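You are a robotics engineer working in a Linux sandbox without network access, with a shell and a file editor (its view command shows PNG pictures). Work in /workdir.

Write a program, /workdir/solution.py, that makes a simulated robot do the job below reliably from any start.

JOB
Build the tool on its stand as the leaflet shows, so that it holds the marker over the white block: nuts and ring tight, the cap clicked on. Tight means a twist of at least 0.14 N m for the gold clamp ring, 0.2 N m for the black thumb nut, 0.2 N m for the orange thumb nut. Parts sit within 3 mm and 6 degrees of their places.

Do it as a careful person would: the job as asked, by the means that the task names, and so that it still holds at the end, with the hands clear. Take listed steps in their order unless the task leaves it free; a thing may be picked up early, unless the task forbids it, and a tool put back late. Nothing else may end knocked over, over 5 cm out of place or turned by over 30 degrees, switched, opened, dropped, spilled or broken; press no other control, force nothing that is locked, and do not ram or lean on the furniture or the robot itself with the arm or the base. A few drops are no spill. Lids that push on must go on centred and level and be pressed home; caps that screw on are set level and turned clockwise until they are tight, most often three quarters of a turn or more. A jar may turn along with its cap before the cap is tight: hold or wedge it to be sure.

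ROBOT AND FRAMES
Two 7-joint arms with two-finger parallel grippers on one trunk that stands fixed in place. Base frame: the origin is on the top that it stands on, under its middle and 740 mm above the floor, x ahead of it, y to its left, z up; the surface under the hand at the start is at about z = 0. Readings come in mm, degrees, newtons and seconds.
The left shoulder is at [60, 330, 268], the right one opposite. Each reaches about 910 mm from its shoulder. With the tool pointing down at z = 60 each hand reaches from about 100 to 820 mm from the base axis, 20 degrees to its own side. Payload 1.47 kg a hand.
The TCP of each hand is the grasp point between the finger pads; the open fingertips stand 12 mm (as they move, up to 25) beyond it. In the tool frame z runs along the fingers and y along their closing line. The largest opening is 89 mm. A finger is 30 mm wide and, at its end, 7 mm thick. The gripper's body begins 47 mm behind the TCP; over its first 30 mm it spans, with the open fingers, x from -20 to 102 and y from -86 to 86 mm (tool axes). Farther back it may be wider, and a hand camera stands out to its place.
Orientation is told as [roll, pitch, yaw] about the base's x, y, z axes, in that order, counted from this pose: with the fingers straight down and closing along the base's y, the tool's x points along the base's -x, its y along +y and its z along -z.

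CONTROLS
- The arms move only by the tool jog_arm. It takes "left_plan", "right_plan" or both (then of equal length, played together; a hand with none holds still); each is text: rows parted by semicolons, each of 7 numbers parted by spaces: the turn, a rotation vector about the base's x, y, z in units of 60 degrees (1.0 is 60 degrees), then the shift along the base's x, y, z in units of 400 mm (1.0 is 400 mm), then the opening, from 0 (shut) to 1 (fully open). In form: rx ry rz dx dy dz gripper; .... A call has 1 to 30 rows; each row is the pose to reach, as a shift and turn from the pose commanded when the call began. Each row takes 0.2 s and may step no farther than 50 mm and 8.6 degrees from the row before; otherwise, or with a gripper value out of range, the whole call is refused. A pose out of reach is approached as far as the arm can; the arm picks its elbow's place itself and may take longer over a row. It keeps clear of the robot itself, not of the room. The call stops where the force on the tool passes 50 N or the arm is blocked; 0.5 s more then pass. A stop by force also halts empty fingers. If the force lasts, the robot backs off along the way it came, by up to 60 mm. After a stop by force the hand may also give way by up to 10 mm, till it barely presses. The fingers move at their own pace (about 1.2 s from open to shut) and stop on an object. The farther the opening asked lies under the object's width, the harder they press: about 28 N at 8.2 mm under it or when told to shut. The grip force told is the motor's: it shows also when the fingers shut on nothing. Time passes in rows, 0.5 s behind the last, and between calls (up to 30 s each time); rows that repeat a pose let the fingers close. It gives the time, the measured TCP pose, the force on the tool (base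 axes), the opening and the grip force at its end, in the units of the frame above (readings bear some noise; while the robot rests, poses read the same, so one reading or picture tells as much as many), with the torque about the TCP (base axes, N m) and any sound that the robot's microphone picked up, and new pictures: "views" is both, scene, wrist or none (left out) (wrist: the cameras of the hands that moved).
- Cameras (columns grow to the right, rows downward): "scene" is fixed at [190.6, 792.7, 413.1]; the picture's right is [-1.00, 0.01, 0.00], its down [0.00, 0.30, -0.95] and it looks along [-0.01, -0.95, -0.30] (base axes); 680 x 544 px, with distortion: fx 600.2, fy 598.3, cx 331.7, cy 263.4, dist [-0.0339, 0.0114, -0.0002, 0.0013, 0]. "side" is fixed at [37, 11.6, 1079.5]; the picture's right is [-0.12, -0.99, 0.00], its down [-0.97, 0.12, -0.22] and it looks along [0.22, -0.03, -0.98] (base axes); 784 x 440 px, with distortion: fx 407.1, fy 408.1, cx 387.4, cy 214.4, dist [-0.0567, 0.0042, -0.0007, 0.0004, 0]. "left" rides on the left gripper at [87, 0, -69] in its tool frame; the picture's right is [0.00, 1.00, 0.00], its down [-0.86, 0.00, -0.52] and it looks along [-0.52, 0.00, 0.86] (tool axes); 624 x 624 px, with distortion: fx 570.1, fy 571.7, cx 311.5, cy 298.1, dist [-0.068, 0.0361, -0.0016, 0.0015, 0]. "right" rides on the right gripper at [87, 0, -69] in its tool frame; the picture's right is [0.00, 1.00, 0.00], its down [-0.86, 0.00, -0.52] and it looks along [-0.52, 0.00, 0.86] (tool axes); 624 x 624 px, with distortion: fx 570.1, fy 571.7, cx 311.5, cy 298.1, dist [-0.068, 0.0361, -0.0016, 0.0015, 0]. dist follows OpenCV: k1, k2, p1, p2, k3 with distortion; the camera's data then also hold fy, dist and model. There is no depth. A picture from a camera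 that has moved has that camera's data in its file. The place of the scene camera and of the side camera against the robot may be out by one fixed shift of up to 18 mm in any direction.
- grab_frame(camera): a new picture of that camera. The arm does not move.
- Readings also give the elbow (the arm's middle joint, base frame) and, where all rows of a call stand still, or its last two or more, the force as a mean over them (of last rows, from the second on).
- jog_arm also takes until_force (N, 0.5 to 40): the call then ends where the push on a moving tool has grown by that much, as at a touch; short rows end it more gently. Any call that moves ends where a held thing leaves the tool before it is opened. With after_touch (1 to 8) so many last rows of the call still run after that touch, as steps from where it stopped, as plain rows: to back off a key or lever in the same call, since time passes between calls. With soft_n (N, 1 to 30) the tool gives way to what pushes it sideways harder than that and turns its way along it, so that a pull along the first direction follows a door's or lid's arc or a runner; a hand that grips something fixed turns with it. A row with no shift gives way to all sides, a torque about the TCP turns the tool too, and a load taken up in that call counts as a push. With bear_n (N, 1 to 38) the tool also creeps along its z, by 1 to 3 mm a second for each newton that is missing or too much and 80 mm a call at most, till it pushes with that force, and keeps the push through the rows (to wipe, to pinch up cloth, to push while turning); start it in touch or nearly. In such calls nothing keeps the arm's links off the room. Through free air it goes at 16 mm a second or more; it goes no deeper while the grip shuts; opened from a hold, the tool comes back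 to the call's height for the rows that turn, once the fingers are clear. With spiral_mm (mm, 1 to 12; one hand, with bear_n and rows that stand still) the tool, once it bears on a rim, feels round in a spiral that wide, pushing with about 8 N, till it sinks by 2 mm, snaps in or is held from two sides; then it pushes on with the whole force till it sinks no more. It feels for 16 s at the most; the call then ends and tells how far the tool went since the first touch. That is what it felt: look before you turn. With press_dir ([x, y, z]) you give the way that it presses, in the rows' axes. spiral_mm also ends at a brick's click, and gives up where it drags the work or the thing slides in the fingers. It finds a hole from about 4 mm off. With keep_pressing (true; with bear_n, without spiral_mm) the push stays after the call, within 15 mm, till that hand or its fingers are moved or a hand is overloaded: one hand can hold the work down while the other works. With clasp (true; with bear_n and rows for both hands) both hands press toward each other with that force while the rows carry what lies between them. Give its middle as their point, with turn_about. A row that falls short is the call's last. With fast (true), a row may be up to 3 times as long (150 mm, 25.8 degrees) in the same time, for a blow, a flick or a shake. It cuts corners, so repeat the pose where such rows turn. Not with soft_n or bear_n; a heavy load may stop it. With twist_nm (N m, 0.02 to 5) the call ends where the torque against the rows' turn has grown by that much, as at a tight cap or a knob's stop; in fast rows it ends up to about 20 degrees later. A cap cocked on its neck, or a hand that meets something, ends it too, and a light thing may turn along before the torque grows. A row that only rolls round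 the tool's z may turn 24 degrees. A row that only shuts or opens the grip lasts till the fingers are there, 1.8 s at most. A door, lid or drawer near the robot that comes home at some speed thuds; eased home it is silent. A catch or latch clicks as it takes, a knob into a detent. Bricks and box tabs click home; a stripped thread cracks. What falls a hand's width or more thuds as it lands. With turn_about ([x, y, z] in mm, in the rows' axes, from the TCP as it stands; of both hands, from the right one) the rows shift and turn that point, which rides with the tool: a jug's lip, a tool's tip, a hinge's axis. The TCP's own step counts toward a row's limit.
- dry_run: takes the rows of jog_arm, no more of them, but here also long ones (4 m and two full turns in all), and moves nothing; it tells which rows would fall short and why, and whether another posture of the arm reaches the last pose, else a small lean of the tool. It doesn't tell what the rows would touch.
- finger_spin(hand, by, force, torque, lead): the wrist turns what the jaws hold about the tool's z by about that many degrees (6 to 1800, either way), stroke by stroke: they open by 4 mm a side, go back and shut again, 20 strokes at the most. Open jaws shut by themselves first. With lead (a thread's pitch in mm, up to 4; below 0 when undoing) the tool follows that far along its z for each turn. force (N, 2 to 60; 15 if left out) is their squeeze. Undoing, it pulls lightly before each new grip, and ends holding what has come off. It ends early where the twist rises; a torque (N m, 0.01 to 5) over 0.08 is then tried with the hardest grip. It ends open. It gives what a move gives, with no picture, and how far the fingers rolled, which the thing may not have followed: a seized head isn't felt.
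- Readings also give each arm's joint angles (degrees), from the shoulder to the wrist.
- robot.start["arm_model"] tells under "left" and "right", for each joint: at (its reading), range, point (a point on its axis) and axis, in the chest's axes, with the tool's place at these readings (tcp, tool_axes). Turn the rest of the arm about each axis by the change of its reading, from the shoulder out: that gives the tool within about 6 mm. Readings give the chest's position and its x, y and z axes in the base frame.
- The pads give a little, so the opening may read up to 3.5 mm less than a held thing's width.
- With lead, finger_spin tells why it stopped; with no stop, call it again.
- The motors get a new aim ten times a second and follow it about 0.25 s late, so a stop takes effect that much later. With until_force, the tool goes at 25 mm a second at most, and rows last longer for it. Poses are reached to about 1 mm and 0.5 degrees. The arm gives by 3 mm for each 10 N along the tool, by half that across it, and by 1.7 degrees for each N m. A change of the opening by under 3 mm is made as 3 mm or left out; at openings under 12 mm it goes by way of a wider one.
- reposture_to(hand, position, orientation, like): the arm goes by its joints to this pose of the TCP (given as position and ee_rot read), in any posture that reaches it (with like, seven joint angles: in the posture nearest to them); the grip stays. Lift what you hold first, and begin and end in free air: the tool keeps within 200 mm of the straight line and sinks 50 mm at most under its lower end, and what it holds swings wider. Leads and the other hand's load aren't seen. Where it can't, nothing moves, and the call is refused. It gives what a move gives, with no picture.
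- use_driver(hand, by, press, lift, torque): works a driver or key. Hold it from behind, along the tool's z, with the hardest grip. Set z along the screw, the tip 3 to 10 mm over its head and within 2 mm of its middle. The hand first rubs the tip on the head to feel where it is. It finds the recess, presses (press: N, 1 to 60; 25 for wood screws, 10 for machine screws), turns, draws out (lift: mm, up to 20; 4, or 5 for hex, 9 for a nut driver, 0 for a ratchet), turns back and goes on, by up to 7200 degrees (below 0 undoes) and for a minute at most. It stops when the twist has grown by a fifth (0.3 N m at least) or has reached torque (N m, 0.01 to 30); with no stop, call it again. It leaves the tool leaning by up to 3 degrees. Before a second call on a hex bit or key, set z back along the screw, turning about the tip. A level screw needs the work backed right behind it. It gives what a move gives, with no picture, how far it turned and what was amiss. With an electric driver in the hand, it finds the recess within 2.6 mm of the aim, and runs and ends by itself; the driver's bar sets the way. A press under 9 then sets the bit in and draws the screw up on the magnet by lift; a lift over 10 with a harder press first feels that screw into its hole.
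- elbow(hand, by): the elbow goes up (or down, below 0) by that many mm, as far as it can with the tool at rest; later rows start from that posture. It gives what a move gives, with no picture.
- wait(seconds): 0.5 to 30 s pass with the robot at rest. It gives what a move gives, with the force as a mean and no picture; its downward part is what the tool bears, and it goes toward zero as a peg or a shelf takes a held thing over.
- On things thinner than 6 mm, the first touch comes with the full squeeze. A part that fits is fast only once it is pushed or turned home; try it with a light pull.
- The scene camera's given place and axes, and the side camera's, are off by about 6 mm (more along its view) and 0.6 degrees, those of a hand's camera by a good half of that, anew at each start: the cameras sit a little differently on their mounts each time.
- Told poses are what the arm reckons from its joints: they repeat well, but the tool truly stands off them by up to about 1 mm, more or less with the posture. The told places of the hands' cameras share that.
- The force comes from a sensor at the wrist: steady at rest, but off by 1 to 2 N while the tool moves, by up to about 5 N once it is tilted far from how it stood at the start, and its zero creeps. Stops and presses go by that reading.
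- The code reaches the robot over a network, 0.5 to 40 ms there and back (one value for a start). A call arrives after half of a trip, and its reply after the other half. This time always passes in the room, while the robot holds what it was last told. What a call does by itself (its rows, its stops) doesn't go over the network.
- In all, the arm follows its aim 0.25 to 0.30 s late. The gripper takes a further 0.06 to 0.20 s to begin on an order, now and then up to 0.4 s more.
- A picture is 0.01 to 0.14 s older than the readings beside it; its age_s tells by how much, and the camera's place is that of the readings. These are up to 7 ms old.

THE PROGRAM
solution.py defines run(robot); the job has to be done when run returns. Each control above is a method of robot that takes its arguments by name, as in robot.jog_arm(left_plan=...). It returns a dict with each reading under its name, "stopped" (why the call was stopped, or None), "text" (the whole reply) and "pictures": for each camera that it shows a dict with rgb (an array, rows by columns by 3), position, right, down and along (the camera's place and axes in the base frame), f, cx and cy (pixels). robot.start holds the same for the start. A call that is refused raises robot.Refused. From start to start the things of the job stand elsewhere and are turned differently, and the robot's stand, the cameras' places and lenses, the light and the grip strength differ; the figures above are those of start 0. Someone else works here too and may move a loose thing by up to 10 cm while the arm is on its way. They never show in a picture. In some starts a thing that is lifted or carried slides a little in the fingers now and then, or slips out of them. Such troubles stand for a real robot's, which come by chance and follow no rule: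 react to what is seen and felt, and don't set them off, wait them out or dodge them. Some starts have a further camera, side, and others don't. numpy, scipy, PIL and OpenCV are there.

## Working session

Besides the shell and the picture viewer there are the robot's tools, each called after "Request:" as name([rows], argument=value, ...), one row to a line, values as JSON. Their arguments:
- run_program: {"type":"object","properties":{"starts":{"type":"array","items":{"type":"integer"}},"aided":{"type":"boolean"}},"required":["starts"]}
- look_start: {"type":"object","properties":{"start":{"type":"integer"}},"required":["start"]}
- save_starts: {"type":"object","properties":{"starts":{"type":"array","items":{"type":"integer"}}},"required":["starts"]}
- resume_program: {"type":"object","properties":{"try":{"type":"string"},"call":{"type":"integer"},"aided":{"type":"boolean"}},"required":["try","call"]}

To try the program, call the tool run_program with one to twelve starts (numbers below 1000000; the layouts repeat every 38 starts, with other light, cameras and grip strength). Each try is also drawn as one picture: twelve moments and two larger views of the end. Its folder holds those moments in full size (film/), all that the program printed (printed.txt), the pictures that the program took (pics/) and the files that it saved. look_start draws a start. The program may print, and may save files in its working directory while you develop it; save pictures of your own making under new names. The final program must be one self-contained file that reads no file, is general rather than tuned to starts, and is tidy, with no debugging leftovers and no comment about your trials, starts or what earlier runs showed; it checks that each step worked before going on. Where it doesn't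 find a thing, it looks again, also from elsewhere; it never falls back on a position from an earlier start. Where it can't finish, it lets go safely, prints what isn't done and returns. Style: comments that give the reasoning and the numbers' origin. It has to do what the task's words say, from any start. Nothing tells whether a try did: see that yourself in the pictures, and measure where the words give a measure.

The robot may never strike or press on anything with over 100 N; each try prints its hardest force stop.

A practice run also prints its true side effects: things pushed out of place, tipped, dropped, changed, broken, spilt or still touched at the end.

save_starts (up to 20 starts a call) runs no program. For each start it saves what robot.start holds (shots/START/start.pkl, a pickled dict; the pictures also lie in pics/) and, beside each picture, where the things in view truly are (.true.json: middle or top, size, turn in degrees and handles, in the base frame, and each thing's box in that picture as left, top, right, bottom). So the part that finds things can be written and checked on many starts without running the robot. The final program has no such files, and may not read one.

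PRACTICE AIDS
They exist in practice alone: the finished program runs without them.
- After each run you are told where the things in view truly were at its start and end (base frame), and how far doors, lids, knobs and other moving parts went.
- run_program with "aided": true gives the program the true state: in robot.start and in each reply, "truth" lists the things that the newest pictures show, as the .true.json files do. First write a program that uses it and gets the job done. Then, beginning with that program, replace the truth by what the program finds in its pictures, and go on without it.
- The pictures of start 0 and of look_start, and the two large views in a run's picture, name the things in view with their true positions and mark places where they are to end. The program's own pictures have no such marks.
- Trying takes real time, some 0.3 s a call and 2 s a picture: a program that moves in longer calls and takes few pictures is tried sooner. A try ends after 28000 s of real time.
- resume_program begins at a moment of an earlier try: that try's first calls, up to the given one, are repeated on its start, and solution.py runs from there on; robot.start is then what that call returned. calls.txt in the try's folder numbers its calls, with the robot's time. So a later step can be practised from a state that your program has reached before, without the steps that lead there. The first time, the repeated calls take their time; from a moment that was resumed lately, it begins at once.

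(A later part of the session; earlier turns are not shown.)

```bash
cd /workdir; wc -l src/*; cat src/g_plan*
```

```text
   131 src/a_head.py
   359 src/b_shapes.py
   356 src/c_vision.py
   168 src/c_wander.py
   109 src/d_arm.py
   384 src/e_hand.py
   224 src/f_survey.py
   137 src/f_tfind.py
   238 src/g_plan.py
   378 src/h_job.py
   123 src/i_run.py
  2607 total


# ---------------------------------------------------------------- choosing grips

# The plain ways to hold a standing part: where along it, the fingertips' height over its
# base, the hand's yaws in its frame, its width between the pads, and a cost.
Grip = collections.namedtuple("Grip", "x tips yaws width cost", defaults=[0.0])
ACROSS, SQUARE, ANY = (0, 180), (0, 90, 180, 270), tuple(range(0, 360, 15))
GRIPS = {"mount": [Grip(0, 2.5, ANY, 55.6)],
         "block": [Grip(x, 12, ACROSS, 54, abs(x) / 50) for x in (0, -14, 14)],
         "post": [Grip(0, 48, SQUARE, 24.9)],
         "body": [Grip(18, 22, (0,), 17.7)],            # the strut, over the middle of its mass
         "black nut": [Grip(0, 7, (0,), 25.8)],
         "orange nut": [Grip(0, 6, (0,), 25.8)],
         "ring": [Grip(0, 2.5, (0,), 27.5)],
         # high, so that the palm stays over the rods and the stud; the second way hides the work from the camera
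         "carriage": [Grip(-21, 18, (0,), 47.7), Grip(-21, 18, (180,), 47.7, 1.5)],
         "plate": [Grip(0, 3, ACROSS, 48), Grip(0, 3, (90, 270), 44)],
         "rod": [Grip(x, 70, (0,), 6) for x in (-7, 7)],            # off the pads' middle, to clear the column
         "spring": [Grip(x, 18, (0,), 10.4) for x in (-6, 6)],
         "marker": [Grip(0, 72, (0,), 12.2)],
         "cap": [Grip(0, 24, ACROSS, 15.4)]}            # beside its clip
# More ways, which only do for moving a part out of a tight spot.
SPARE_GRIPS = {"block": [Grip(0, 22, (90, 270), 78.8, 2)],                  # by its sloping ends
               "carriage": [Grip(0, 10, (90, 270), 72.8, 1)],
               "body": [Grip(18, 22, (180,), 17.7), Grip(COLUMN_STUD, 73, (90, 270), 13.7, 2)],
               **{kind: [GRIPS[kind][0]._replace(x=x, cost=1) for x in (-8, 8)] for kind in DISCS}}
# A part that has fallen over is pinched at a slant, somewhere on this stretch of its axis.
WAISTS = {"post": (0, 75), "rod": (3, 92), "spring": (0, 34), "marker": (15, 121), "cap": (0, 47),
          "black nut": (5, 14.3), "orange nut": (5, 14.3), "ring": (0.5, 14.5)}

APPROACH = 115.0    # from this far back the camera has the part near the middle of its picture
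RELEASE = 8.0       # the fingers let go by 4 mm a side
VIEW_GAP = 40.0     # with this much air under it, a held part doesn't hide its place from the camera
EASY = 5.5          # a plan that costs more has a joint near its end or a finger close to something
RELAY = 4.0         # the cost of putting a part down and taking it up anew

# A way to take a part. start is the part's pose, hold its pose in the tool frame, and pitch the tool's
# slant against its axis (above 0 the camera rises). With grazing, the fingertips go down to the floor.
Pick = collections.namedtuple("Pick", "cost start hold width pitch grazing hand opening", defaults=(False, None, None))


def hold_of(grip, yaw, pitch=0.0):
    """The part's pose in the tool frame.

    A leaning pad must still reach down at the part's middle, or it would squeeze a round part out. So it
    is moved along until its low corner hangs only 3 mm lower than that, and 2.5 mm over the floor at least.
    """
    along = 15.5 * np.sign(pitch) - 3 / np.sin(np.radians(pitch)) if pitch else 0
    tips = tool_pose((grip.x, 0, max(grip.tips, 5.5 * bool(pitch))), yaw, pitch)
    return inverse(tips @ pose(x=along, z=-fingertip(grip.width)))


def floor_under(shape, T):
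    return max(carry(T, shape.skin)[:, 2].min(), 0)


def plain_grips(kind, start, grips, pitches):
    """Groups of picks; those of a group differ only in the side from which a round part is taken."""
    for grip, pitch in itertools.product(grips, pitches):
        for yaw in grip.yaws:
            yield [Pick(grip.cost + abs(pitch) / 10 + (kind == "cap" and spin != 0), start @ pose(yaw=spin),
                        hold_of(grip, yaw, pitch), grip.width, pitch) for spin in (ANY if kind in ROUND else (0,))]


def pinches(kind, start, pitches):
    """Groups of picks across a fallen part's axis, with the tool at most 62 degrees off the upright.

    The pads reach 12 mm past the axis, or 5, or down to 1 mm over the floor; a post's flat faces
    also give a hold short of the axis. The longer the stretch between the pads (the bite),
    the less the part can swivel.
    """
    width, (low, high), floor = GRIPS[kind][0].width, WAISTS[kind], floor_under(SHAPES[kind], start)
    pads, tip, axis = hand_boxes(width)[:2], fingertip(width), np.outer(np.arange(low, high, 0.5), (0, 0, 1))
    depths, flat = ((12, 5, -3), 9) if kind == "post" else ((12, 5), 0)
    ends = [start, start @ pose(z=low + high, pitch=180)] if kind in EITHER_END else [start]
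    starts = [end @ pose(yaw=spin) for end in ends for spin in range(0, 360, 90 if kind == "post" else 30)]
    overhang = 8 / (high - low)     # where only an end is free, the pads' sides take its last 7 mm
    for pitch, share in itertools.product(pitches, (0.5,) if kind in DISCS else (-overhang, 0.2, 0.5, 0.8, 1 + overhang)):
        slant, group = tool_pose((0, 0, low + share * (high - low)), 0, pitch), []
        for at in starts:
            _, askew, upward = (at @ slant)[2, :3]
            for deepest in depths if upward < -0.47 and abs(askew) < 0.6 else ():
                options = []
                for x in (0, -5, 5, -10, 10):
                    T = at @ slant @ pose(x=x, z=-tip)
                    room = (lowest(pads, T) - floor - 1) / -upward
                    hold = inverse(backed(T, -min(room, deepest))) @ at
                    across, _, along = carry(hold, axis).T
                    bite = ((np.abs(across) < 14.5) & (along < tip + flat - 1) & (along > tip - 40)).sum() / 2
                    cost = (4 * (1 + upward) + 2 * abs(askew) + (20 - min(bite, 20)) / 10 + abs(share - 0.5)
                            + abs(x) / 50 + (12 - deepest) / 7)
                    options += [Pick(cost, at, hold, width, pitch, room < deepest)] * bool(bite >= 4.5)
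                group += options[:1] + sorted(options[1:], key=lambda pick: pick.cost)[:1]
        yield group


def crowding(gap):
    """The cost of passing this close to something; 3 mm is what the errors of sight and arm may take."""
    return np.inf if gap < 1.5 else 4 * (1 - min(gap, 20) / 20) ** 2 + 6 * (gap < 3)


def room_cost(around, shape, start, hold, opening):
    """The cost of the tight places when the tool comes in along its z to a part, and leaves with it."""
    T, boxes = start @ inverse(hold), hand_boxes(opening)
    if (lowest(boxes[:2], T) < around.floor + 0.5 or lowest(boxes[4:], T) < around.floor + 4
            or box_gap(swept(boxes, APPROACH), inverse(hold), shape.skin) < 2):
        return np.inf
    gap = around.gap(swept(boxes, APPROACH), T)
    # A part that stands free and leaves at a slant must also clear its neighbours on the way up.
    for distance in (80, 50, 25)[:3 if gap >= 1.5 and T[2, 2] > -0.99 and around.gap(shape.bounds, start) > 5 else 1]:
        gap = min(gap, around.gap(shape.bounds, backed(T, distance) @ hold))
    return crowding(gap)


def way_in(around, T, opening):
    """The cost and the posture for coming in to a tool pose along its z."""
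    return around.posture([backed(T, APPROACH), T], opening)


def picks(hand, thing, start, seating):
    """The best pick of each group that this hand can make, cheapest first.

    For seating the part at once, a screw must be held along its axis, and the camera must stay high enough
    to see the place. What stands in the rack has to be drawn out along its axis.
    """
    kind = thing.kind
    if tilt_of(start) < 25 and (seating or start is thing.pose and thing.base):
        groups = plain_grips(kind, start, GRIPS[kind], [0])
    elif tilt_of(start) < 25:
        groups = plain_grips(kind, start, GRIPS[kind] + SPARE_GRIPS.get(kind, []), (-40, -30, -15, 0, 15, 30, 45))
    elif kind in WAISTS and not (seating and kind in DISCS):
        groups = pinches(kind, start, range(-15, 91, 15) if seating else range(-165, 181, 15))
    else:
        return []
    around = Surroundings(hand, [thing], later=True, floor=floor_under(thing.shape, start))
    found, strains = [], {}
    for group in groups:
        best = Pick(np.inf, None, None, None, None)
        for pick, (spare, penalty) in itertools.product(sorted(group, key=lambda pick: pick.cost), ((16, 0), (9, 1), (5, 3))):
            T = pick.start @ inverse(pick.hold)
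            way, cost = T[:3, :3].round(3).tobytes(), pick.cost + penalty + hand.distrust(T)
            if cost + strains.get(way, 0) < best.cost and pick.width + spare < FULL_OPENING:
                cost += room_cost(around, thing.shape, pick.start, pick.hold, pick.width + spare)
                if cost < best.cost and way not in strains:
                    strains[way] = way_in(around, T, pick.width + spare)[0]
                if cost + strains.get(way, 0) < best.cost:
                    best = pick._replace(cost=cost + strains[way], hand=hand, opening=pick.width + spare)
        found += [best] * bool(best.hand)
    return sorted(found, key=lambda pick: pick.cost)


def best_seat(around, step, hold, opening):
    """The cheapest of the step's yaws for a part held like this, as (cost, yaw, posture above the place)."""
    options, boxes = [(np.inf, None, None)], hand_boxes(opening)
    for yaw in step.yaws:
        seat = step.seat(yaw)
        T = shifted(seat, z=step.fall) @ inverse(hold)
        stops = [T] + [turned(T, swing, seat[:3, 3]) for swing in ((30, -30) if step.torque else ())]
        gap = min(lowest(boxes, T), *(around.gap(boxes, P) for P in stops + [shifted(T, z=step.entry / 2)]))
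        # A place is known closely, so less room will do. The leaflet has the cap's clip at yaw 0.
        cost = crowding(gap + 2) / 2 + around.hand.distrust(T) + (step.kind == "cap") * abs(wrap(yaw)) / 90
        if gap > 1 and cost < min(option[0] for option in options):
            strain, joints = around.posture([shifted(T, z=step.entry + VIEW_GAP)] + stops, opening)
            options.append((cost + strain, yaw, joints))
    return min(options, key=lambda option: option[0])


def rests_of(kind):
    """The tilts at which a part can be put down. Upright is best; a disc rights itself from 15 degrees."""
    return [0] * (kind not in ("rod", "marker")) + [-15, 15] * (kind in DISCS) + [-90, 90] * (kind in WAISTS)


def free_spots(pick, thing, tilts):
    """Poses on the table in which this pick can leave the part."""
    hand, shape, kind = pick.hand, thing.shape, thing.kind
    around = Surroundings(hand, [thing], later=True)
    x0, y0 = hand.cell.stand.pose[:2, 3]
    spots = np.array([(x, y) for x in np.arange(180, x0 + 240, 20) for y in y0 + np.arange(-420, 421, 20)])
    room = cKDTree(around.points[around.points[:, 2] < 220, :2]).query(spots)[0] - min(shape.radius, 50)
    # Best is a spot with room round it, near the stand, and about 420 mm from this shoulder.
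    cost = room.clip(max=90) / -25 + norm(spots - (x0, y0)) / 300 + np.abs(norm(spots - hand.arm.shoulder[:2]) - 420) / 150
    chosen = []
    for spot in spots[room > 10][np.argsort(cost[room > 10])]:
        if len(chosen) < 8 and all(norm(spot - other) > 70 for other in chosen):
            chosen.append(spot)
    for tilt in tilts:
        rest = centred(shape, pose(pitch=tilt), np.zeros(3))
        rest = shifted(rest, z=-carry(rest, shape.skin)[:, 2].min())
        fall = max(1 - lowest(hand_boxes(pick.opening)[:2], rest @ inverse(pick.hold)), 0)
        if abs(wrap(pick.pitch + tilt)) > 62 or fall > (13 if kind in DISCS else 6 if tilt else 1):
            continue
        for spot in chosen:
            options = []
            for T in (pose(*spot, 0, yaw) @ rest for yaw in range(0, 360, 30)):
                cost = room_cost(around, shape, shifted(T, z=fall), pick.hold, pick.opening) + crowding(around.gap(shape.bounds, T) - 7)
                options.append((cost + way_in(around, T @ inverse(pick.hold), pick.opening)[0] if cost < EASY else cost, T))
            easiest = sorted(options, key=lambda option: option[0])[:1 if kind in ROUND and not tilt else 3]
            yield from (T for cost, T in easiest if cost < EASY)


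def come_to_rest(shape, T):
    """The pose of a part that is let go on the table a little off the upright."""
    return pose(*(carry(T, shape.middle)[:2] - shape.middle[:2]), 0, yaw_of(T)) if 1 < tilt_of(T) < 25 and not shape.middle[:2].any() else T


def plan(cell, step, starts, relays=2):
    """The best way to begin a step with one of the (thing, pose) starts, as (cost, thing, pick, spot).

    With a spot, the part is first moved there: away from its neighbours, to the other hand, or to turn it over.
    """
    best = np.inf, None, None, None
    for (thing, start), hand in itertools.product(starts, cell.hands):
        around = Surroundings(hand, [thing], later=True)
        for pick in picks(hand, thing, start, seating=True):
            cost = pick.cost + abs(pick.pitch) / 60
            if cost < best[0]:
                cost += best_seat(around, step, pick.hold, pick.width + RELEASE)[0]
                best = min(best, (cost, thing, pick, None), key=lambda option: option[0])
    if best[0] < EASY or not relays:
        return best
    options = sorted(((thing, pick) for (thing, start), hand in itertools.product(starts, cell.hands)
                      for pick in picks(hand, thing, start, seating=False)), key=lambda option: option[1].cost)
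    for further in range(relays):
        tried = []
        for thing, pick in options[:24]:
            for spot in free_spots(pick, thing, rests_of(step.kind)) if pick.cost + RELAY * (further + 1) < best[0] else ():
                rest = come_to_rest(thing.shape, spot)
                if not any(alike(rest, other, 15, 10) for other in tried):
                    tried.append(rest)
                    onward = plan(cell, step, [(thing, rest)], further)[0]
                    best = min(best, (pick.cost + RELAY + onward, thing, pick, spot), key=lambda option: option[0])
                    # The longer the search has gone on, the less choosy it is.
                    if best[0] < pick.cost + (RELAY + 3) * (further + 1) + len(tried) / 3:
                        return best
    if best[2] is None and relays > 1:      # a disc that lies upside down in a tight spot is first brought into the open
        return next(((np.inf, thing, pick, spot) for thing, pick in options for spot in free_spots(pick, thing, [180])), best)
    return best
```

```bash
cd /workdir; cat src/e_hand*
```

```text
# ---------------------------------------------------------------- clearance and moves

class Thing:
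    """A part or a piece of furniture, at the pose where it was last seen. It moves along with its base."""

    def __init__(self, kind, T, base=None):
        self.kind, self.shape, self.pose, self.base = kind, SHAPES[kind], T, base
        self.placed = self.lost = False

    @property
    def middle(self):
        return carry(self.pose, self.shape.middle)


def ball_skin(count=160):
    z = np.linspace(-1, 1, count)
    angle = np.arange(count) * np.pi * (3 - np.sqrt(5))
    return np.c_[np.sqrt(1 - z * z) * np.cos(angle), np.sqrt(1 - z * z) * np.sin(angle), z]


def box_corners(boxes):
    return np.concatenate([list(itertools.product(*box.T)) for box in boxes])


def lowest(boxes, T):
    return carry(T, box_corners(boxes))[:, 2].min()


def box_gap(boxes, T, points):
    """How near the points come to boxes that are given in the frame T (up to 60 mm)."""
    local = carry(inverse(T), points)
    local = local[((local > boxes.min((0, 1)) - 60) & (local < boxes.max((0, 1)) + 60)).all(1)]
    outside = np.maximum(boxes[:, None, 0] - local, local - boxes[:, None, 1]).clip(0)
    return float(np.sqrt((outside * outside).sum(-1).min(initial=3600)))


def swept(boxes, travel):
    """The room that the boxes take when the tool comes in along its z."""
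    return boxes - np.array([(0, 0, travel), (0, 0, 0)])


def backed(T, distance):
    return T @ pose(z=-distance)


# The robot refuses a move that brings a hand within about 200 mm of the other arm's shoulder.
SHOULDER_ROOM = np.concatenate([hoop(165, z, 48) for z in range(230, 701, 20)])
COLUMN_SKIN = np.concatenate([hoop(60, z, 48) + (*column, 0) for column in COLUMNS for z in range(0, 320, 8)])


def column_cost(T, opening):
    """The robot keeps a gripper 70 mm, give or take 10, from a column's axis."""
    if norm(T[:2, 3] - COLUMNS).min() > 290:
        return 0.0
    gap = box_gap(hand_boxes(opening), T, COLUMN_SKIN)
    return 10 * max(1 - gap / 25, 0) ** 2 if gap > 0 else np.inf


class Surroundings:
    """All that one arm must keep clear of, as points: the things, and the other arm.

    A plan for later moves leaves that arm out, as it will have made way by then. For a part
    that lies on something, that top is the floor, and what is lower doesn't count.
    """

    def __init__(self, hand, skip=(), later=False, floor=0.0):
        self.hand, self.floor, other = hand, floor, hand.other
        clouds = [carry(t.pose, t.shape.skin) for t in hand.cell.known(without=[hand.load, *skip])]
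        clouds.append(SHOULDER_ROOM + other.arm.shoulder * (1, 1, 0))
        if not later:
            clouds += [middle + r * ball_skin() for middle, r in zip(other.arm.balls(other.joints), other.arm.ball_radius)]
            clouds.append(carry(other.pose, box_corners(hand_boxes(other.width))))
        points = np.concatenate(clouds)
        self.points, self.tree = points[points[:, 2] > floor + 1], cKDTree(points, balanced_tree=False)

    def gap(self, boxes, T):
        return box_gap(boxes, T, self.points)

    def arm_gap(self, joints):
        """The room round the links from the elbow on; the upper arm only sweeps over its own column."""
        arm = self.hand.arm
        balls = arm.balls(joints)[..., 5:, :]
        distance = np.minimum(self.tree.query(balls, distance_upper_bound=150)[0], balls[..., 2])
        return (distance - arm.ball_radius[5:]).min(-1)

    def tool_gap(self, T, opening):
        """The room round the gripper and its load, the table included."""
        return min(self.hand.lowest_point(T, opening), *(self.gap(*solid) for solid in self.hand.bulk(T, opening)))

    def posture(self, poses, opening=FULL_OPENING):
        """The easiest posture at the first pose from which the arm can pass through the rest, and its cost."""
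        arm, later, total = self.hand.arm, None, None
        for T in poses[::-1]:
            joints = arm.postures(T)
            joints = joints[np.argsort(arm.strain(joints))[:30]]
            if not len(joints):
                return np.inf, None
            gap = self.arm_gap(joints)
            cost = (arm.strain(joints) + np.where(gap > 5, (1 - gap / 50).clip(0) * 3, np.inf)) / len(poses)
            if later is not None:
                change = np.abs(joints[:, None] - later)
                cost += (total + (change[..., [0, 2, 4]].max(-1) / 30) ** 2
                         + np.where(change.max(-1) > 110, np.inf, 0)).min(1)
            later, total = joints, cost
        return float(total.min()) + max(column_cost(T, opening) for T in poses), later[total.argmin()]


def between(A, B, count):
    """Poses on the straight way from A to B, in count steps."""
    twist = np.r_[B[:3, 3] - A[:3, 3], np.radians(turn_between(A, B))]
    return [twisted(A, twist * k / count, A[:3, 3]) for k in range(1, count + 1)]


GIVE = 0.5              # how far a push leaves the tool behind its aim, in mm for each newton
OVER_PARTS = 114.0      # the hands cross the bench above the tallest loose part, the body (108 mm)


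class Hand:
    """One arm with its gripper and camera."""

    def __init__(self, cell, side):
        self.cell, self.side = cell, side
        chest = pose(*cell.readings["chest position"])
        chest[:3, :3] = np.transpose(cell.readings["chest axes"])
        self.arm = Arm(cell.readings["arm_model"][side], chest)
        self.mount = np.eye(4)
        self.aim = self.pose            # the pose last commanded, from which rows count
        self.opening = FULL_OPENING     # as last asked; 0 when it grips
        self.load = self.hold = None    # what it holds, and that thing's pose in the tool frame
        self.seen = self.held = None    # that pose as the camera shows it, and the opening read on gripping
        self.pick = None                # how and where it was taken
        self.way_out = None             # in a tight place: the direction out, and how far along it the free air begins
        self.failures = []              # tool poses at which something went wrong

    def reading(self, name):
        return np.array(self.cell.readings[f"{self.side}_{name}"], float)

    @property
    def other(self):
        return self.cell.hands[self is self.cell.hands[0]]

    @property
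    def pose(self):
        return pose(*self.reading("position"), *self.reading("ee_rot")[::-1]) @ DOWN

    @property
    def joints(self):
        return self.reading("joint angles")

    @property
    def width(self):
        return float(self.reading("grip_width"))

    def bulk(self, T, opening):
        """The boxes round the gripper and its load at the tool pose T, each set with its frame."""
        return [(hand_boxes(opening), T)] + ([(self.load.shape.bounds, T @ self.hold)] if self.load else [])

    def lowest_point(self, T, opening):
        return min(lowest(*solid) for solid in self.bulk(T, opening))

    def distrust(self, T):
        """The extra cost of a pose like those that failed before."""
        return 3 * sum(alike(T, failure, 25, 25) for failure in self.failures)

    def look(self):
        picture = self.cell.call("grab_frame", camera=self.side)["pictures"][self.side]
        return View(picture, self, self.width)

    def plan(self, rows):
        """jog_arm's text for (pose, opening) rows."""
        numbers = [np.r_[turn_between(self.aim, T) / 60, (T[:3, 3] - self.aim[:3, 3]) / 400, min(opening / FULL_OPENING, 1)]
                   for T, opening in rows]
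        return {f"{self.side}_plan": "; ".join(" ".join(f"{n:.6f}" for n in row) for row in numbers)}

    def act(self, control, aim=None, **arguments):
        """Call a control that moves this hand. Friction leaves it up to 0.7 mm off its aim; if it
        is farther off, or was stopped, or finds its own way, the robot has taken a new aim where it is."""
        reply = self.cell.call(control, **arguments)
        kept = (aim is not None and not reply["stopped"] and norm(aim[:3, 3] - self.pose[:3, 3]) < 1.5 + 0.4 * norm(self.reading("force"))
                and norm(turn_between(aim, self.pose)) < 1.5)
        self.aim = aim if kept else shifted(self.pose, z=-GIVE * self.reading("force")[2] * ("bear_n" in arguments))
        if self.load and ("left the tool" in str(reply["stopped"]) or self.width < self.held - 3.5):
            thing, self.load = self.load, None
            thing.pose, thing.lost = self.pose @ self.hold, True
            raise Trouble(f"the {thing.kind} slipped out of the fingers")
        return reply

    def jog(self, rows, **options):
        """Play (pose, opening) rows. Returns why they were stopped, or None."""
        aim = None if "bear_n" in options else rows[-1][0]
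        self.opening = rows[-1][1]
        return self.act("jog_arm", aim, views="none", **self.plan(rows), **options)["stopped"]

    def rows(self, stops, step):
        """Poses on the straight ways from stop to stop; a row may turn by 8.6 degrees at most."""
        poses = [self.aim]
        for T in stops:
            count = max(norm(T[:3, 3] - poses[-1][:3, 3]) / step, norm(turn_between(poses[-1], T)) / 8)
            poses += between(poses[-1], T, int(np.clip(np.ceil(count), 1, 28)))
        return poses[1:]

    def move(self, T, step=40.0, within=5.0):
        """Go straight to T through free air, and get within so many mm and degrees of it."""
        stopped = self.jog([(P, self.opening) for P in self.rows([T], step) + [T]])
        if stopped or not alike(self.pose, T, within, within):
            raise Blocked(f"the {self.side} hand did not get through: {stopped or 'out of reach'}")

    def enter(self, outward):
        """Note the way out, before going from here into a tight place."""
        self.way_out = np.array(outward), np.dot(outward, self.aim[:3, 3])

    def leave(self, farther=0.0):
        """Go back out; it does no harm if the arm falls a little short."""
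        outward, level = self.way_out
        self.move(shifted(self.aim, *outward * max(level + farther - outward @ self.aim[:3, 3], 0)), 25, np.inf)
        self.way_out = None

    def feel(self, stops, force, step=4.0):
        """Go through the stops until the push has grown by the force. Returns whether it touched."""
        return bool(self.jog([(P, self.opening) for P in self.rows(stops, step)], until_force=force))

    def set_fingers(self, opening):
        self.jog([(self.aim, opening)] * 2)

    def bear(self, force, rows=3, **options):
        """Creep down until the tool pushes with the force."""
        self.jog([(self.aim, self.opening)] * rows, bear_n=force, press_dir=[0, 0, -1], **options)

    def roll(self, angle, pace, **options):
        """Turn about the tool's axis, clockwise from above, by so many degrees a row."""
        count = int(np.ceil(abs(angle) / pace))
        return self.jog([(self.aim @ pose(yaw=angle * k / count), self.opening) for k in range(1, count + 1)], **options)

    def exit(self, T, joints, level, around, opening):
        """A straight way from T up to a level, and a little aside if that gives more room or reach.

        Returns the pose and the posture at its end, or None.
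        """
        best, least = (-np.inf, None), min(around.tool_gap(T, opening), 10) - 1
        for aside in np.r_[[(0, 0, 0)], hoop(60, 0, 8), hoop(130, 0, 8), hoop(220, 0, 8)]:
            P = shifted(T, *aside[:2], max(level - T[2, 3], 0))
            if norm(P[:3, 3] - T[:3, 3]) < 3:
                P, posture = T, joints
            else:
                postures = self.arm.postures(P)
                postures = postures[np.abs(postures - joints).max(1) < 60]
                if not len(postures):
                    continue
                posture = postures[(norm(postures - joints) / 30 + self.arm.strain(postures)).argmin()]
            strained = max(self.arm.strain(posture) - self.arm.strain(joints), 0)
            merit = min(around.tool_gap(P, opening), 25) - norm(aside) / 15 - 4 * strained
            if merit > best[0] and all(around.tool_gap(Q, opening) >= least for Q in between(T, P, 8)):
                best = merit, (P, posture)
            if best[0] > 21:
                break
        return best[1]

    def route(self, T, joints, around, floor, opening):
        """The lowest clear way to T: up, across by the joints, and down. Returns the ends and the postures across."""
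        arm = self.arm

        def clear(a, b):
            """A move by the joints may stray a little from the straight joint path, so it gets 20 mm of room."""
            path = np.linspace(a, b, int(np.abs(b - a).max() / 4) + 2)
            if around.arm_gap(path).min() < 5:
                return False
            poses = arm.tool(path)
            least = max(min(20, *(around.tool_gap(poses[k], opening) - 2 for k in (0, -1))), 7)
            return all(around.tool_gap(P, opening) > least for P in poses)

        floor = max(min(self.pose[2, 3], T[2, 3]), floor)
        if norm(T[:2, 3] - self.pose[:2, 3]) > 20 or norm(turn_between(self.pose, T)) > 20:
            floor = max(floor, *(P[2, 3] - self.lowest_point(P, opening) + OVER_PARTS for P in (self.pose, T)))
        for detour, level in itertools.product((False, True), np.arange(floor, floor + 420, 40)):
            ends = self.exit(self.pose, self.joints, level, around, opening), self.exit(T, joints, level, around, opening)
            if None in ends:
                continue
            (up, over), stops = zip(*ends)
            if detour:      # by way of an easy posture, 350 mm out from the shoulder
                toward = np.radians(np.mean([stop[0] + stop[2] for stop in stops]) * arm.axes[0, 2])
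                spot = arm.shoulder[:2] + 350 * np.array([np.cos(toward), np.sin(toward)])
                easy = around.posture([tool_pose((*spot, max(level, 380)), np.degrees(toward) + 180)])[1]
                stops = stops[0], easy, stops[1]
            if stops[1] is not None and all(clear(a, b) for a, b in zip(stops, stops[1:])):
                return up, stops, over
        raise Trouble(f"no clear way for the {self.side} hand")

    def reposture(self, T, joints):
        angles = Rotation.from_matrix((T @ DOWN)[:3, :3]).as_euler("xyz", degrees=True)
        reply = self.act("reposture_to", T, hand=self.side, position=T[:3, 3].tolist(),
                         orientation=angles.tolist(), like=joints.tolist())
        if reply["stopped"]:
            raise Blocked(f"the {self.side} arm was stopped: {reply['stopped']}")

    def travel(self, T, joints=None, floor=0.0, opening=None):
        """Go to a pose in free air, in the given posture or else the easiest, crossing no lower than the floor."""
        around = Surroundings(self)
        joints = around.posture([T])[1] if joints is None else joints
        if joints is None:
            raise Trouble(f"out of the {self.side} hand's reach")
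        if opening is not None and opening < self.opening - 1:
            self.set_fingers(opening)
        # reposture_to wants the tool near the straight line, so a wide swing goes in legs of so many degrees.
        for leg in (70, 35, 20):
            up, stops, over = self.route(T, joints, around, floor, max(self.width, opening or 0))
            legs = [q for a, b in zip(stops, stops[1:])
                    for q in np.linspace(a, b, int(np.abs(b - a)[:6].max() / leg) + 2)[1:]]
            try:
                if norm(up[:3, 3] - self.pose[:3, 3]) > 1:
                    self.move(up)
                if opening is not None and opening > self.opening + 1:
                    self.set_fingers(opening)
                for q in legs[:-1]:
                    self.reposture(self.arm.tool(q), q)
                self.reposture(over, legs[-1])
                if over is not T:
                    self.move(T)
                return
            except Blocked as why:
                print(f"{why}; trying a higher way")
                floor = up[2, 3] + 40
        raise Trouble(f"the {self.side} hand can't get there")


class Cell:
    """The robot, its latest readings, and what is known of the bench."""

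    def __init__(self, robot):
        self.robot, self.readings = robot, robot.start
        self.hands = [Hand(self, side) for side in ("left", "right")]
        self.things = [Thing("trunk", pose())]
        self.sounds = []

    def call(self, control, **arguments):
        try:
            reply = getattr(self.robot, control)(**arguments)
        except self.robot.Refused as why:
            raise Blocked(f"{control} was refused: {why}") from why
        self.readings = reply if "left_position" in reply else self.readings
        self.sounds.append(str(reply.get("heard", "")))
        return reply

    def all_of(self, kind):
        return [thing for thing in self.things if thing.kind == kind]

    @property
    def stand(self):
        return next(iter(self.all_of("stand")), None)

    def known(self, without=()):
        return [thing for thing in self.things if not thing.lost and thing not in without]

    def solids(self, without=()):
        """The things that may hide others in a picture, as (shape, pose) pairs."""
        return [(t.shape, t.pose) for t in self.known(without) if t.kind != "walls"]

    def move(self, thing, T):
        """Note a thing's new pose, and that of all that rides on it."""
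        for rider in self.things:
            if rider.base is thing:
                self.move(rider, T @ inverse(thing.pose) @ rider.pose)
        thing.pose = T

    def on_bench(self, points):
        """The bench reaches 650 mm to each side of the stand; until that is found, the middle is searched."""
        x, y = self.stand.pose[:2, 3] if self.stand else (100, 0)
        return (np.abs(points[:, 1] - y) < (630 if self.stand else 400)) & (points[:, 0] < x + 380) & (points[:, 0] > -60)

    def make_way(self, hand, floor=0.0):
        """Park the other hand high up, out on its own side."""
        other = hand.other
        side = np.sign(other.arm.shoulder[1])
        if other.pose[2, 3] > 430 and side * other.pose[1, 3] > 480:
            return
        around = Surroundings(other)
        for azimuth in (85, 70, 55, 40):
            spot = other.arm.shoulder[:2] + carry(pose(yaw=side * azimuth), (270, 0, 0))[:2]
            T = tool_pose((*spot, 460), side * (azimuth + 110))
            cost, joints = around.posture([T])
            if cost < 1 and around.tool_gap(T, FULL_OPENING) > 45:
                other.travel(T, joints, floor)
                return
        raise Trouble(f"no room to park the {other.side} hand")
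```

```bash
cd /workdir; cat src/h_job*
```

```text
# ---------------------------------------------------------------- taking a part and putting it down

SHINY = ("rod", "spring")       # their glints mislead a close fit
CLOSE = (10, 6, 4, 3, 2, 2)     # reaches for a fit from close by
UP = (0.0, 0.0, 1.0)


def measure_hold(hand, view):
    """Follow the load's sliding in the fingers. The model's own errors drop out, as only the change counts.

    One picture hardly tells down from aside, and a part slides the way that it is pulled; so
    down is tried first, and any other way must fit clearly better.
    """
    thing = hand.load
    if hand.seen is not None:
        T, support = max((fit(view, thing.shape, shifted(view.tool @ hand.seen, z=-slide), (0.03, 0.03, 3, 0.03, 0.03, 0.03))
                          for slide in (0, 3, 6)), key=lambda f: f[1])
        free, free_support = fit(view, thing.shape, T, (1.5, 0.5, 0.1, 0.3, 1, 1), CLOSE, axes=view.tool)
        if max(support, free_support) > 0.35:
            seen = inverse(view.tool) @ (free if free_support > support + 0.05 else T)
            hand.hold, hand.seen = seen @ inverse(hand.seen) @ hand.hold, seen
    thing.pose = view.tool @ hand.hold


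def come_in(pick, thing):
    """Bring the open fingers round a part. It is measured from afar, and again with the fingertips just over it."""
    hand, cell = pick.hand, pick.hand.cell
    T = pick.start @ inverse(pick.hold)
    joints = way_in(Surroundings(hand, [thing], later=True), T, pick.opening)[1]
    hand.travel(backed(T, APPROACH), joints, opening=pick.opening)
    hand.enter(-T[:3, 2])
    just_over = fingertip(pick.opening) - carry(pick.hold, thing.shape.skin)[:, 2].min() + 6
    for least in (0.5, 0.3)[:1 if thing.base else 2]:
        relocate(cell, hand.look(), thing, least)
        if not alike(thing.pose, pick.start, 10, 10):
            raise Trouble(f"the {thing.kind} has moved")
        T = thing.pose @ inverse(pick.hold)
        hand.move(backed(T, just_over))
    if hand.feel([shifted(T, z=3 * pick.grazing)], 8):
        raise Trouble(f"the fingers met something on the way to the {thing.kind}")
    if pick.grazing:
        # The floor is felt, as a millimetre matters here. The fingertips come forward as they shut.
        touched = hand.feel([shifted(T, z=-4)], 3, step=0.7)
        hand.move(shifted(hand.aim, z=0.7 + max(fingertip(pick.width) - fingertip(pick.opening), 0)) if touched else T)
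        thing.pose = shifted(thing.pose, z=hand.pose[2, 3] - T[2, 3])


def take(pick, thing):
    hand = pick.hand
    hand.cell.make_way(hand)
    hand.pick, thing.pose = pick, pick.start
    come_in(pick, thing)
    hand.set_fingers(0)
    if not -4.5 < hand.width - pick.width < 3:
        thing.lost = True
        raise Trouble(f"the fingers closed to {hand.width:.0f} mm on the {thing.kind}")
    # The pads have centred the part and turned it square, and it still rests where it did.
    hand.pick = pick._replace(start=thing.pose)
    hand.load, hand.held, hand.hold, hand.seen = thing, hand.width, inverse(hand.pose) @ thing.pose, None
    hand.hold[1, 3] = pick.hold[1, 3]
    if thing.kind not in SHINY:
        view, others = hand.look(), hand.cell.solids(without=[thing])
        lean = 0.01 if abs(wrap(tilt_of(thing.pose), 90)) < 1 else 2
        T, support = fit(view, thing.shape, view.tool @ hand.hold, (1, 1, 0.01, lean, lean, 1), CLOSE, others)
        hand.hold = inverse(view.tool) @ T if support > 0.4 else hand.hold
        T, support = fit(view, thing.shape, view.tool @ hand.hold, (1.5, 0.5, 0.1, 0.3, 1, 1), others=others, axes=view.tool)
        hand.seen = inverse(view.tool) @ T if support > 0.4 else None
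    hand.leave()


def let_go(hand, opening, farther=0.0):
    hand.load = None
    hand.set_fingers(opening)
    hand.leave(farther)


def set_down(hand, spot):
    """Leave the load at a pose, on the table or where it was taken; a touch tells when it is down."""
    thing = hand.load
    T = shifted(spot @ inverse(hand.hold), z=max(1 - lowest(hand_boxes(hand.width)[:2], spot @ inverse(hand.hold)), 0))
    hand.travel(backed(T, APPROACH), way_in(Surroundings(hand, later=True), T, hand.pick.opening)[1])
    hand.enter(-T[:3, 2])
    before = hand.hold
    measure_hold(hand, hand.look())
    T = T @ before @ inverse(hand.hold)
    over = shifted(T, z=6)
    hand.move(backed(over, 40))
    if not hand.feel([over], 6):
        hand.feel([shifted(T, z=-5)], 3, step=1)
    thing.pose = come_to_rest(thing.shape, shifted(spot, *(hand.pose @ hand.hold - spot)[:2, 3]))
    thing.lost = (hand.pose @ hand.hold)[2, 3] > spot[2, 3] + 7       # it will fall, and may tumble
    let_go(hand, hand.pick.opening)


def fetch(cell, step):
    """Get a part for the step into a hand that can seat it. Returns that hand."""
    for _ in range(5):
        _, thing, pick, spot = plan(cell, step, [(t, t.pose) for t in cell.all_of(step.kind) if not t.placed])
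        if pick is None:
            break
        pick.hand.failures.append(pick.start @ inverse(pick.hold))      # in case this comes to nothing
        take(pick, thing)
        if spot is None:
            return pick.hand
        thing.base = None
        set_down(pick.hand, spot)
        if thing.lost:
            find(cell, thing)
    raise Trouble(f"no way to take the {step.kind}")


# ---------------------------------------------------------------- working at the stand

def measure_work(cell, view, part):
    """Measure the stand with all that is on it, which takes out the arm's own error in this posture.

    Heights are better known than seen. The part that matters next has some play of its own, so it
    is then measured by itself; a start to one side, where a twist may have dragged it, must fit clearly better.
    """
    stand, work = cell.stand, [t for t in cell.known() if t.placed]
    cell.move(stand, fit(view, stand.shape, stand.pose, (1.5, 1.5, 0.01, 0.01, 0.01, 0.3), (8, 5, 3, 2),
                         cell.solids(without=[stand] + work), riders=[(t.shape, t.pose) for t in work if t.kind != "spring"])[0])
    if part is not stand:
        free = 0.5, 0.5, 0.01, 0.05, 0.05, 0.01 if part.kind in ROUND else 0.5
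        fits = [fit(view, part.shape, shifted(part.pose, *aside * stand.pose[:3, 1]), free, (8, 5, 3, 2), cell.solids(without=[part]))
                for aside in (0, -1.5, 1.5)]
        cell.move(part, fits[np.argmax([support for _, support in fits] + np.array([0.1, 0, 0]))][0])


def go_over(hands, step, holds, opening):
    """Bring the best of the hands over the step's place, and look. Returns the hand, its hold, the yaw and the view."""
    options = [(*best_seat(Surroundings(hand, [step.thing], later=True), step, hold, opening), hand, hold)
               for hand in hands for hold in holds]
    # A hand that is parked has a long way to come.
    _, yaw, joints, hand, hold = min(options, key=lambda o: o[0] + norm(o[3].pose[:2, 3] - step.seat(0)[:2, 3]) / 250)
    if yaw is None:
        raise Trouble(f"no room for a hand at the place of the {step.kind}")
    T = shifted(step.seat(yaw), z=step.fall) @ inverse(hold)
    step.tried = hand, T
    hand.cell.make_way(hand)
    hand.travel(shifted(T, z=step.entry + VIEW_GAP), joints, opening=None if hand.load else opening)
    hand.enter(UP)
    return hand, hold, yaw, hand.look()


def height_over(hand, seat):
    return (inverse(seat) @ hand.pose @ hand.hold)[2, 3]


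# A hole's chamfer draws a part in from about 1.3 mm off; these shifts leave no gap out to 4 mm.
ASIDE = np.r_[[(0, 0, 0)], hoop(1.6, 0, 6), hoop(3.1, 0, 12)]


def lower(hand, step, seat, height):
    """Slide the load down its guide from a height until it rests.

    Where it catches on a rim, it is lifted and tried again a little aside. At a narrows, the hand
    feels round for the way in. Where it sticks in between, the guide draws the hand into line.
    """
    def at(height):
        return shifted(seat, *ASIDE[catches]) @ pose(z=height) @ inverse(hand.hold)

    def near(marks, height):
        return any(abs(height - mark) <= 4.5 for mark in marks)

    rest, catches, jams = step.rest + step.fall, 0, 0
    # A rod or spring may have slid unseen in the fingers, and a nut has yet to find its thread.
    low_enough = rest + (7 if step.kind in SHINY else 4.5 if step.torque else 2.5)
    while catches < len(ASIDE) and jams < 5:
        hand.move(at(height + 3), within=np.inf)
        # A stop comes 0.3 s late, so the rows are short wherever a touch is likely.
        heights = np.arange(rest - (0 if step.fall else 4.4), height + 2, 1.25)[::-1]
        hand.feel([at(h) for h in heights if near((*step.rims, *step.narrows, rest), h)], 6, step=40)
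        height = height_over(hand, seat)
        if height > low_enough:
            measure_hold(hand, hand.look())
            if near(step.rims, height):
                catches += 1
            elif near(step.narrows, height):
                hand.bear(8, 2, spiral_mm=2.5)
                catches, jams = 0, jams + 1
            else:
                hand.bear(10, 4, soft_n=2)
                seat, catches, jams = shifted(seat, *(hand.pose @ hand.hold - seat)[:2, 3]), 0, jams + 1
            height = height_over(hand, seat)
        if height <= low_enough:
            return
    raise Trouble(f"the {step.kind} does not go in")


def swing(hand, T, thing):
    """Room to roll the hand about an upright tool pose: the turn to the start of a stroke, and the stroke (degrees)."""
    around, boxes = Surroundings(hand, [thing]), swept(hand_boxes(GRIPS[thing.kind][0].width + RELEASE), 10)
    least, ends = min(around.gap(boxes, T) - 0.5, 4), []
    sense = hand.arm.axes[6] @ hand.arm.home[:3, 2]     # the two arms' last joints count in opposite ways
    for way in (-5, 5):
        turn = 0
        while (abs(turn) < 180 and abs(hand.joints[6] - sense * (turn + way)) < 168
               and around.gap(boxes, turned(T, turn + way, T[:3, 3])) >= least):
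            turn += way
        ends.append(turn)
    stroke = min(ends[1] - ends[0], 180)
    if stroke < 20:
        raise Trouble(f"no room to turn the {thing.kind}")
    return np.clip(stroke / 2, ends[0] + stroke, ends[1]), stroke


def rolled_from(hand, T):
    """How far the hand has rolled clockwise from the tool pose T."""
    return (yaw_of(T) - yaw_of(hand.pose) + 90) % 360 - 90


def regrip(hand, T, width):
    """Open, roll back to the tool pose T, and grip again. A row that only rolls may turn by 24 degrees."""
    angle = rolled_from(hand, T)
    rows = [hand.aim] + [T @ pose(yaw=left) for left in np.linspace(angle, 0, int(abs(angle) / 23) + 2)]
    hand.jog([(P, width + RELEASE) for P in rows] + [(T, 0)])


def start_thread(hand, step, seat, height):
    """Set a nut on its thread and turn it under a light push, until it holds against a pull."""
    begin, stroke = swing(hand, seat @ inverse(hand.hold), hand.load)
    seat, zero = turned(seat, begin, seat[:3, 3]), hand.reading("force")[2]
    for again in range(5):
        lower(hand, step, seat, height)
        if again or height_over(hand, seat) > step.rest + 1.3:
            hand.bear(8, 2, spiral_mm=3)
        hand.roll(stroke, 12, bear_n=5)
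        level, height = hand.pose, height_over(hand, seat)
        # A stud holds back at once; the ring's holder rides on the springs and takes the longer lift.
        for lift in (2.5, 6):
            hand.move(shifted(level, z=lift), 2, np.inf)
            if zero - hand.reading("force")[2] > 2:
                hand.move(level)
                step.turned = stroke
                return
        hand.roll(-stroke, 12)
    raise Trouble(f"the {step.kind} does not take its thread")


def install(hand, step):
    """Put the load on its place and let go."""
    opening = hand.pick.width + RELEASE
    _, _, yaw, view = go_over([hand], step, [hand.hold], opening)
    measure_hold(hand, view)
    measure_work(hand.cell, view, step.base.thing)
    (start_thread if step.torque else lower)(hand, step, step.seat(yaw), step.entry + 7)
    step.note(hand.load, yaw)
    let_go(hand, opening, 20)


def reach(cell, step, holds, opening, part=None):
    """Bring an empty hand over a part that is on its place. Returns the hand and the tool pose for the hold."""
    hand, hold, yaw, view = go_over(cell.hands, step, holds, opening)
    measure_work(cell, view, part or step.base.thing)
    return hand, step.thing.pose @ pose(yaw=yaw) @ inverse(hold)


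def enclose(hand, T):
    """Go down to T with open fingers."""
    hand.move(shifted(T, z=25))
    if hand.feel([T], 8):
        raise Trouble("the fingers met something at the stand")


def tighten(cell, step):
    """Run a nut down stroke by stroke; once it is snug, go on by 3 degrees at a time and read the twist at rest.

    The threads advance 1 mm a turn. The twist is taken to 1.6 times what is asked, as a reading may be 0.05 N m off.
    A weak grip slips before that, with a peak of the twist every 30 degrees. Then three readings must
    reach what is asked, and brisk strokes, in which the pads hold a little more, give the margin.
    """
    thing, grip = step.thing, GRIPS[step.kind][0]
    hand, T = reach(cell, step, [hold_of(grip, 0)], grip.width + RELEASE)
    begin, stroke = swing(hand, T, thing)
    T = turned(T, begin, T[:3, 3])
    enclose(hand, shifted(T, z=max(step.rest - step.turned / 360, 0)))
    zero, twists = hand.reading("torque")[2], []

    def new_grip():
        regrip(hand, shifted(T, z=max(step.rest - step.turned / 360, 0)), grip.width)
        if abs(hand.width - grip.width) > 4:
            step.undo()
            raise Trouble(f"the {step.kind} is not on its thread")

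    def reached(share, count=1):
        return sum(twist >= share * step.torque for twist in twists) >= count

    while not reached(1.6) and len(twists) < 40 and step.turned < 360 * (step.rest + 4):
        new_grip()
        if twists:
            while not reached(1.6) and rolled_from(hand, T) < min(stroke, 60) - 3:
                hand.roll(3, 1.5)
                twists.append(hand.reading("torque")[2] - zero)
            twists = twists if max(twists[-10:]) > 0.09 else []
        else:       # fast while it surely has 2 mm left to go
            pace = 24 if step.turned + stroke < 360 * (step.rest - 2) else 8
            twists = [0.1] if hand.roll(stroke, pace, twist_nm=0.1) else []
        step.turned += rolled_from(hand, T)
    step.turned = 360 * step.rest
    for _ in range(0 if reached(1.6) else 3):
        new_grip()
        hand.roll(min(stroke, 96), 24)
    let_go(hand, grip.width + RELEASE, 20)
    if not (reached(1.6) or reached(1.05, 3)):
        raise Trouble(f"the {step.kind} does not get tight")


def press_home(cell, step):
    """Press on a slender part's top with shut fingers; the height at which it stops tells that it is in.

    The cap is pressed harder and harder until it is heard to snap on.
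    """
    top = step.thing.shape.edges[:, 2].max()
    hand, T = reach(cell, step, [inverse(tool_pose((0, 0, top + fingertip(0)), 0))], 0)
    if not hand.feel([shifted(T, z=12)], 5, step=5):
        hand.feel([shifted(T, z=-6)], 4, step=1)
    for force in step.presses if -5 < hand.pose[2, 3] - T[2, 3] < 15 else ():
        if not any("snap" in sound for sound in cell.sounds[step.begun:]):
            hand.bear(force, 8)
    height = hand.pose[2, 3] - T[2, 3]
    hand.leave()
    if abs(height) > 3:
        step.undo()
        raise Trouble(f"the top of the {step.kind} is {height:.0f} mm off")
    if step.kind == "cap" and not any("snap" in sound for sound in cell.sounds[step.begun:]):
        raise Trouble("the cap has not clicked")


def sits(cell, step, view, height=0.0):
    """Whether a picture shows the part on its place, or so much higher."""
    measure_work(cell, view, step.base.thing)
    shape, T = step.thing.shape, shifted(step.thing.pose, z=height)
    if step.kind == "spring":
        return polish([Clues(view, [], "spring", T[:3, 3])], shape, T, STANDING, (1, 0.7))[0] > 0.15
    seen, support = fit(view, shape, T, (0.5, 0.5, 3, 2, 2, 2), CLOSE, cell.solids(without=[step.thing]))
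    return support > 0.45 and norm(carry(seen, shape.middle) - carry(T, shape.middle)) < 3


def check(cell, step):
    """Look at the part from where the hand is; if that leaves a doubt, from three more sides."""
    hand = step.tried[0]
    if not (sits(cell, step, hand.look()) or any(sits(cell, step, view) for view in look_round([hand], step.thing.middle))):
        step.undo()
        raise Trouble(f"the {step.kind} does not show on its place")


def stayed(cell, step, thing):
    """Whether a part that was lost over its place has ended up on it."""
    if step.thing or thing.kind != step.kind or norm(thing.pose[:2, 3] - step.seat(0)[:2, 3]) > 10:
        return False
    step.note(thing, min(step.yaws, key=lambda yaw: norm(turn_between(step.seat(yaw), thing.pose))))
    views = look_round(cell.hands, thing.middle)
    if max(sum(sits(cell, step, view, height) for view in views) for height in {0, step.rest}) <= len(views) / 2:
        step.undo()
    return thing.placed


def true_up(cell, step):
    """Tightening the first nut drags the body round within the play of its holes, which would take the marker
    aside by up to 3 mm. While one nut alone holds the body, it can still be swung back by its column."""
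    body, width = step.thing, 24
    for _ in range(4):
        hand, T = reach(cell, step, [inverse(tool_pose((COLUMN_STUD, 0, 94), yaw)) for yaw in ACROSS], width + RELEASE, body)
        # The aim is 0.6 mm past the line, as the ring will drag the carriage back by twice that.
        error = 0.6 - carry(inverse(cell.stand.pose) @ body.pose, (CARRIAGE_AT + HOLDER, 0, 0))[1]
        if abs(error) < 0.9:
            break
        enclose(hand, T)
        hand.set_fingers(0)
        # The column is two thirds as far from the nut as the marker is; the arm gives by a millimetre.
        shift = (error * 2 / 3 + np.sign(error)) * cell.stand.pose[:3, 1]
        hand.jog([(P, 0) for P in hand.rows([shifted(hand.aim, *shift)], 1)])
        let_go(hand, width + RELEASE)
    if hand.way_out:
        hand.leave()
```

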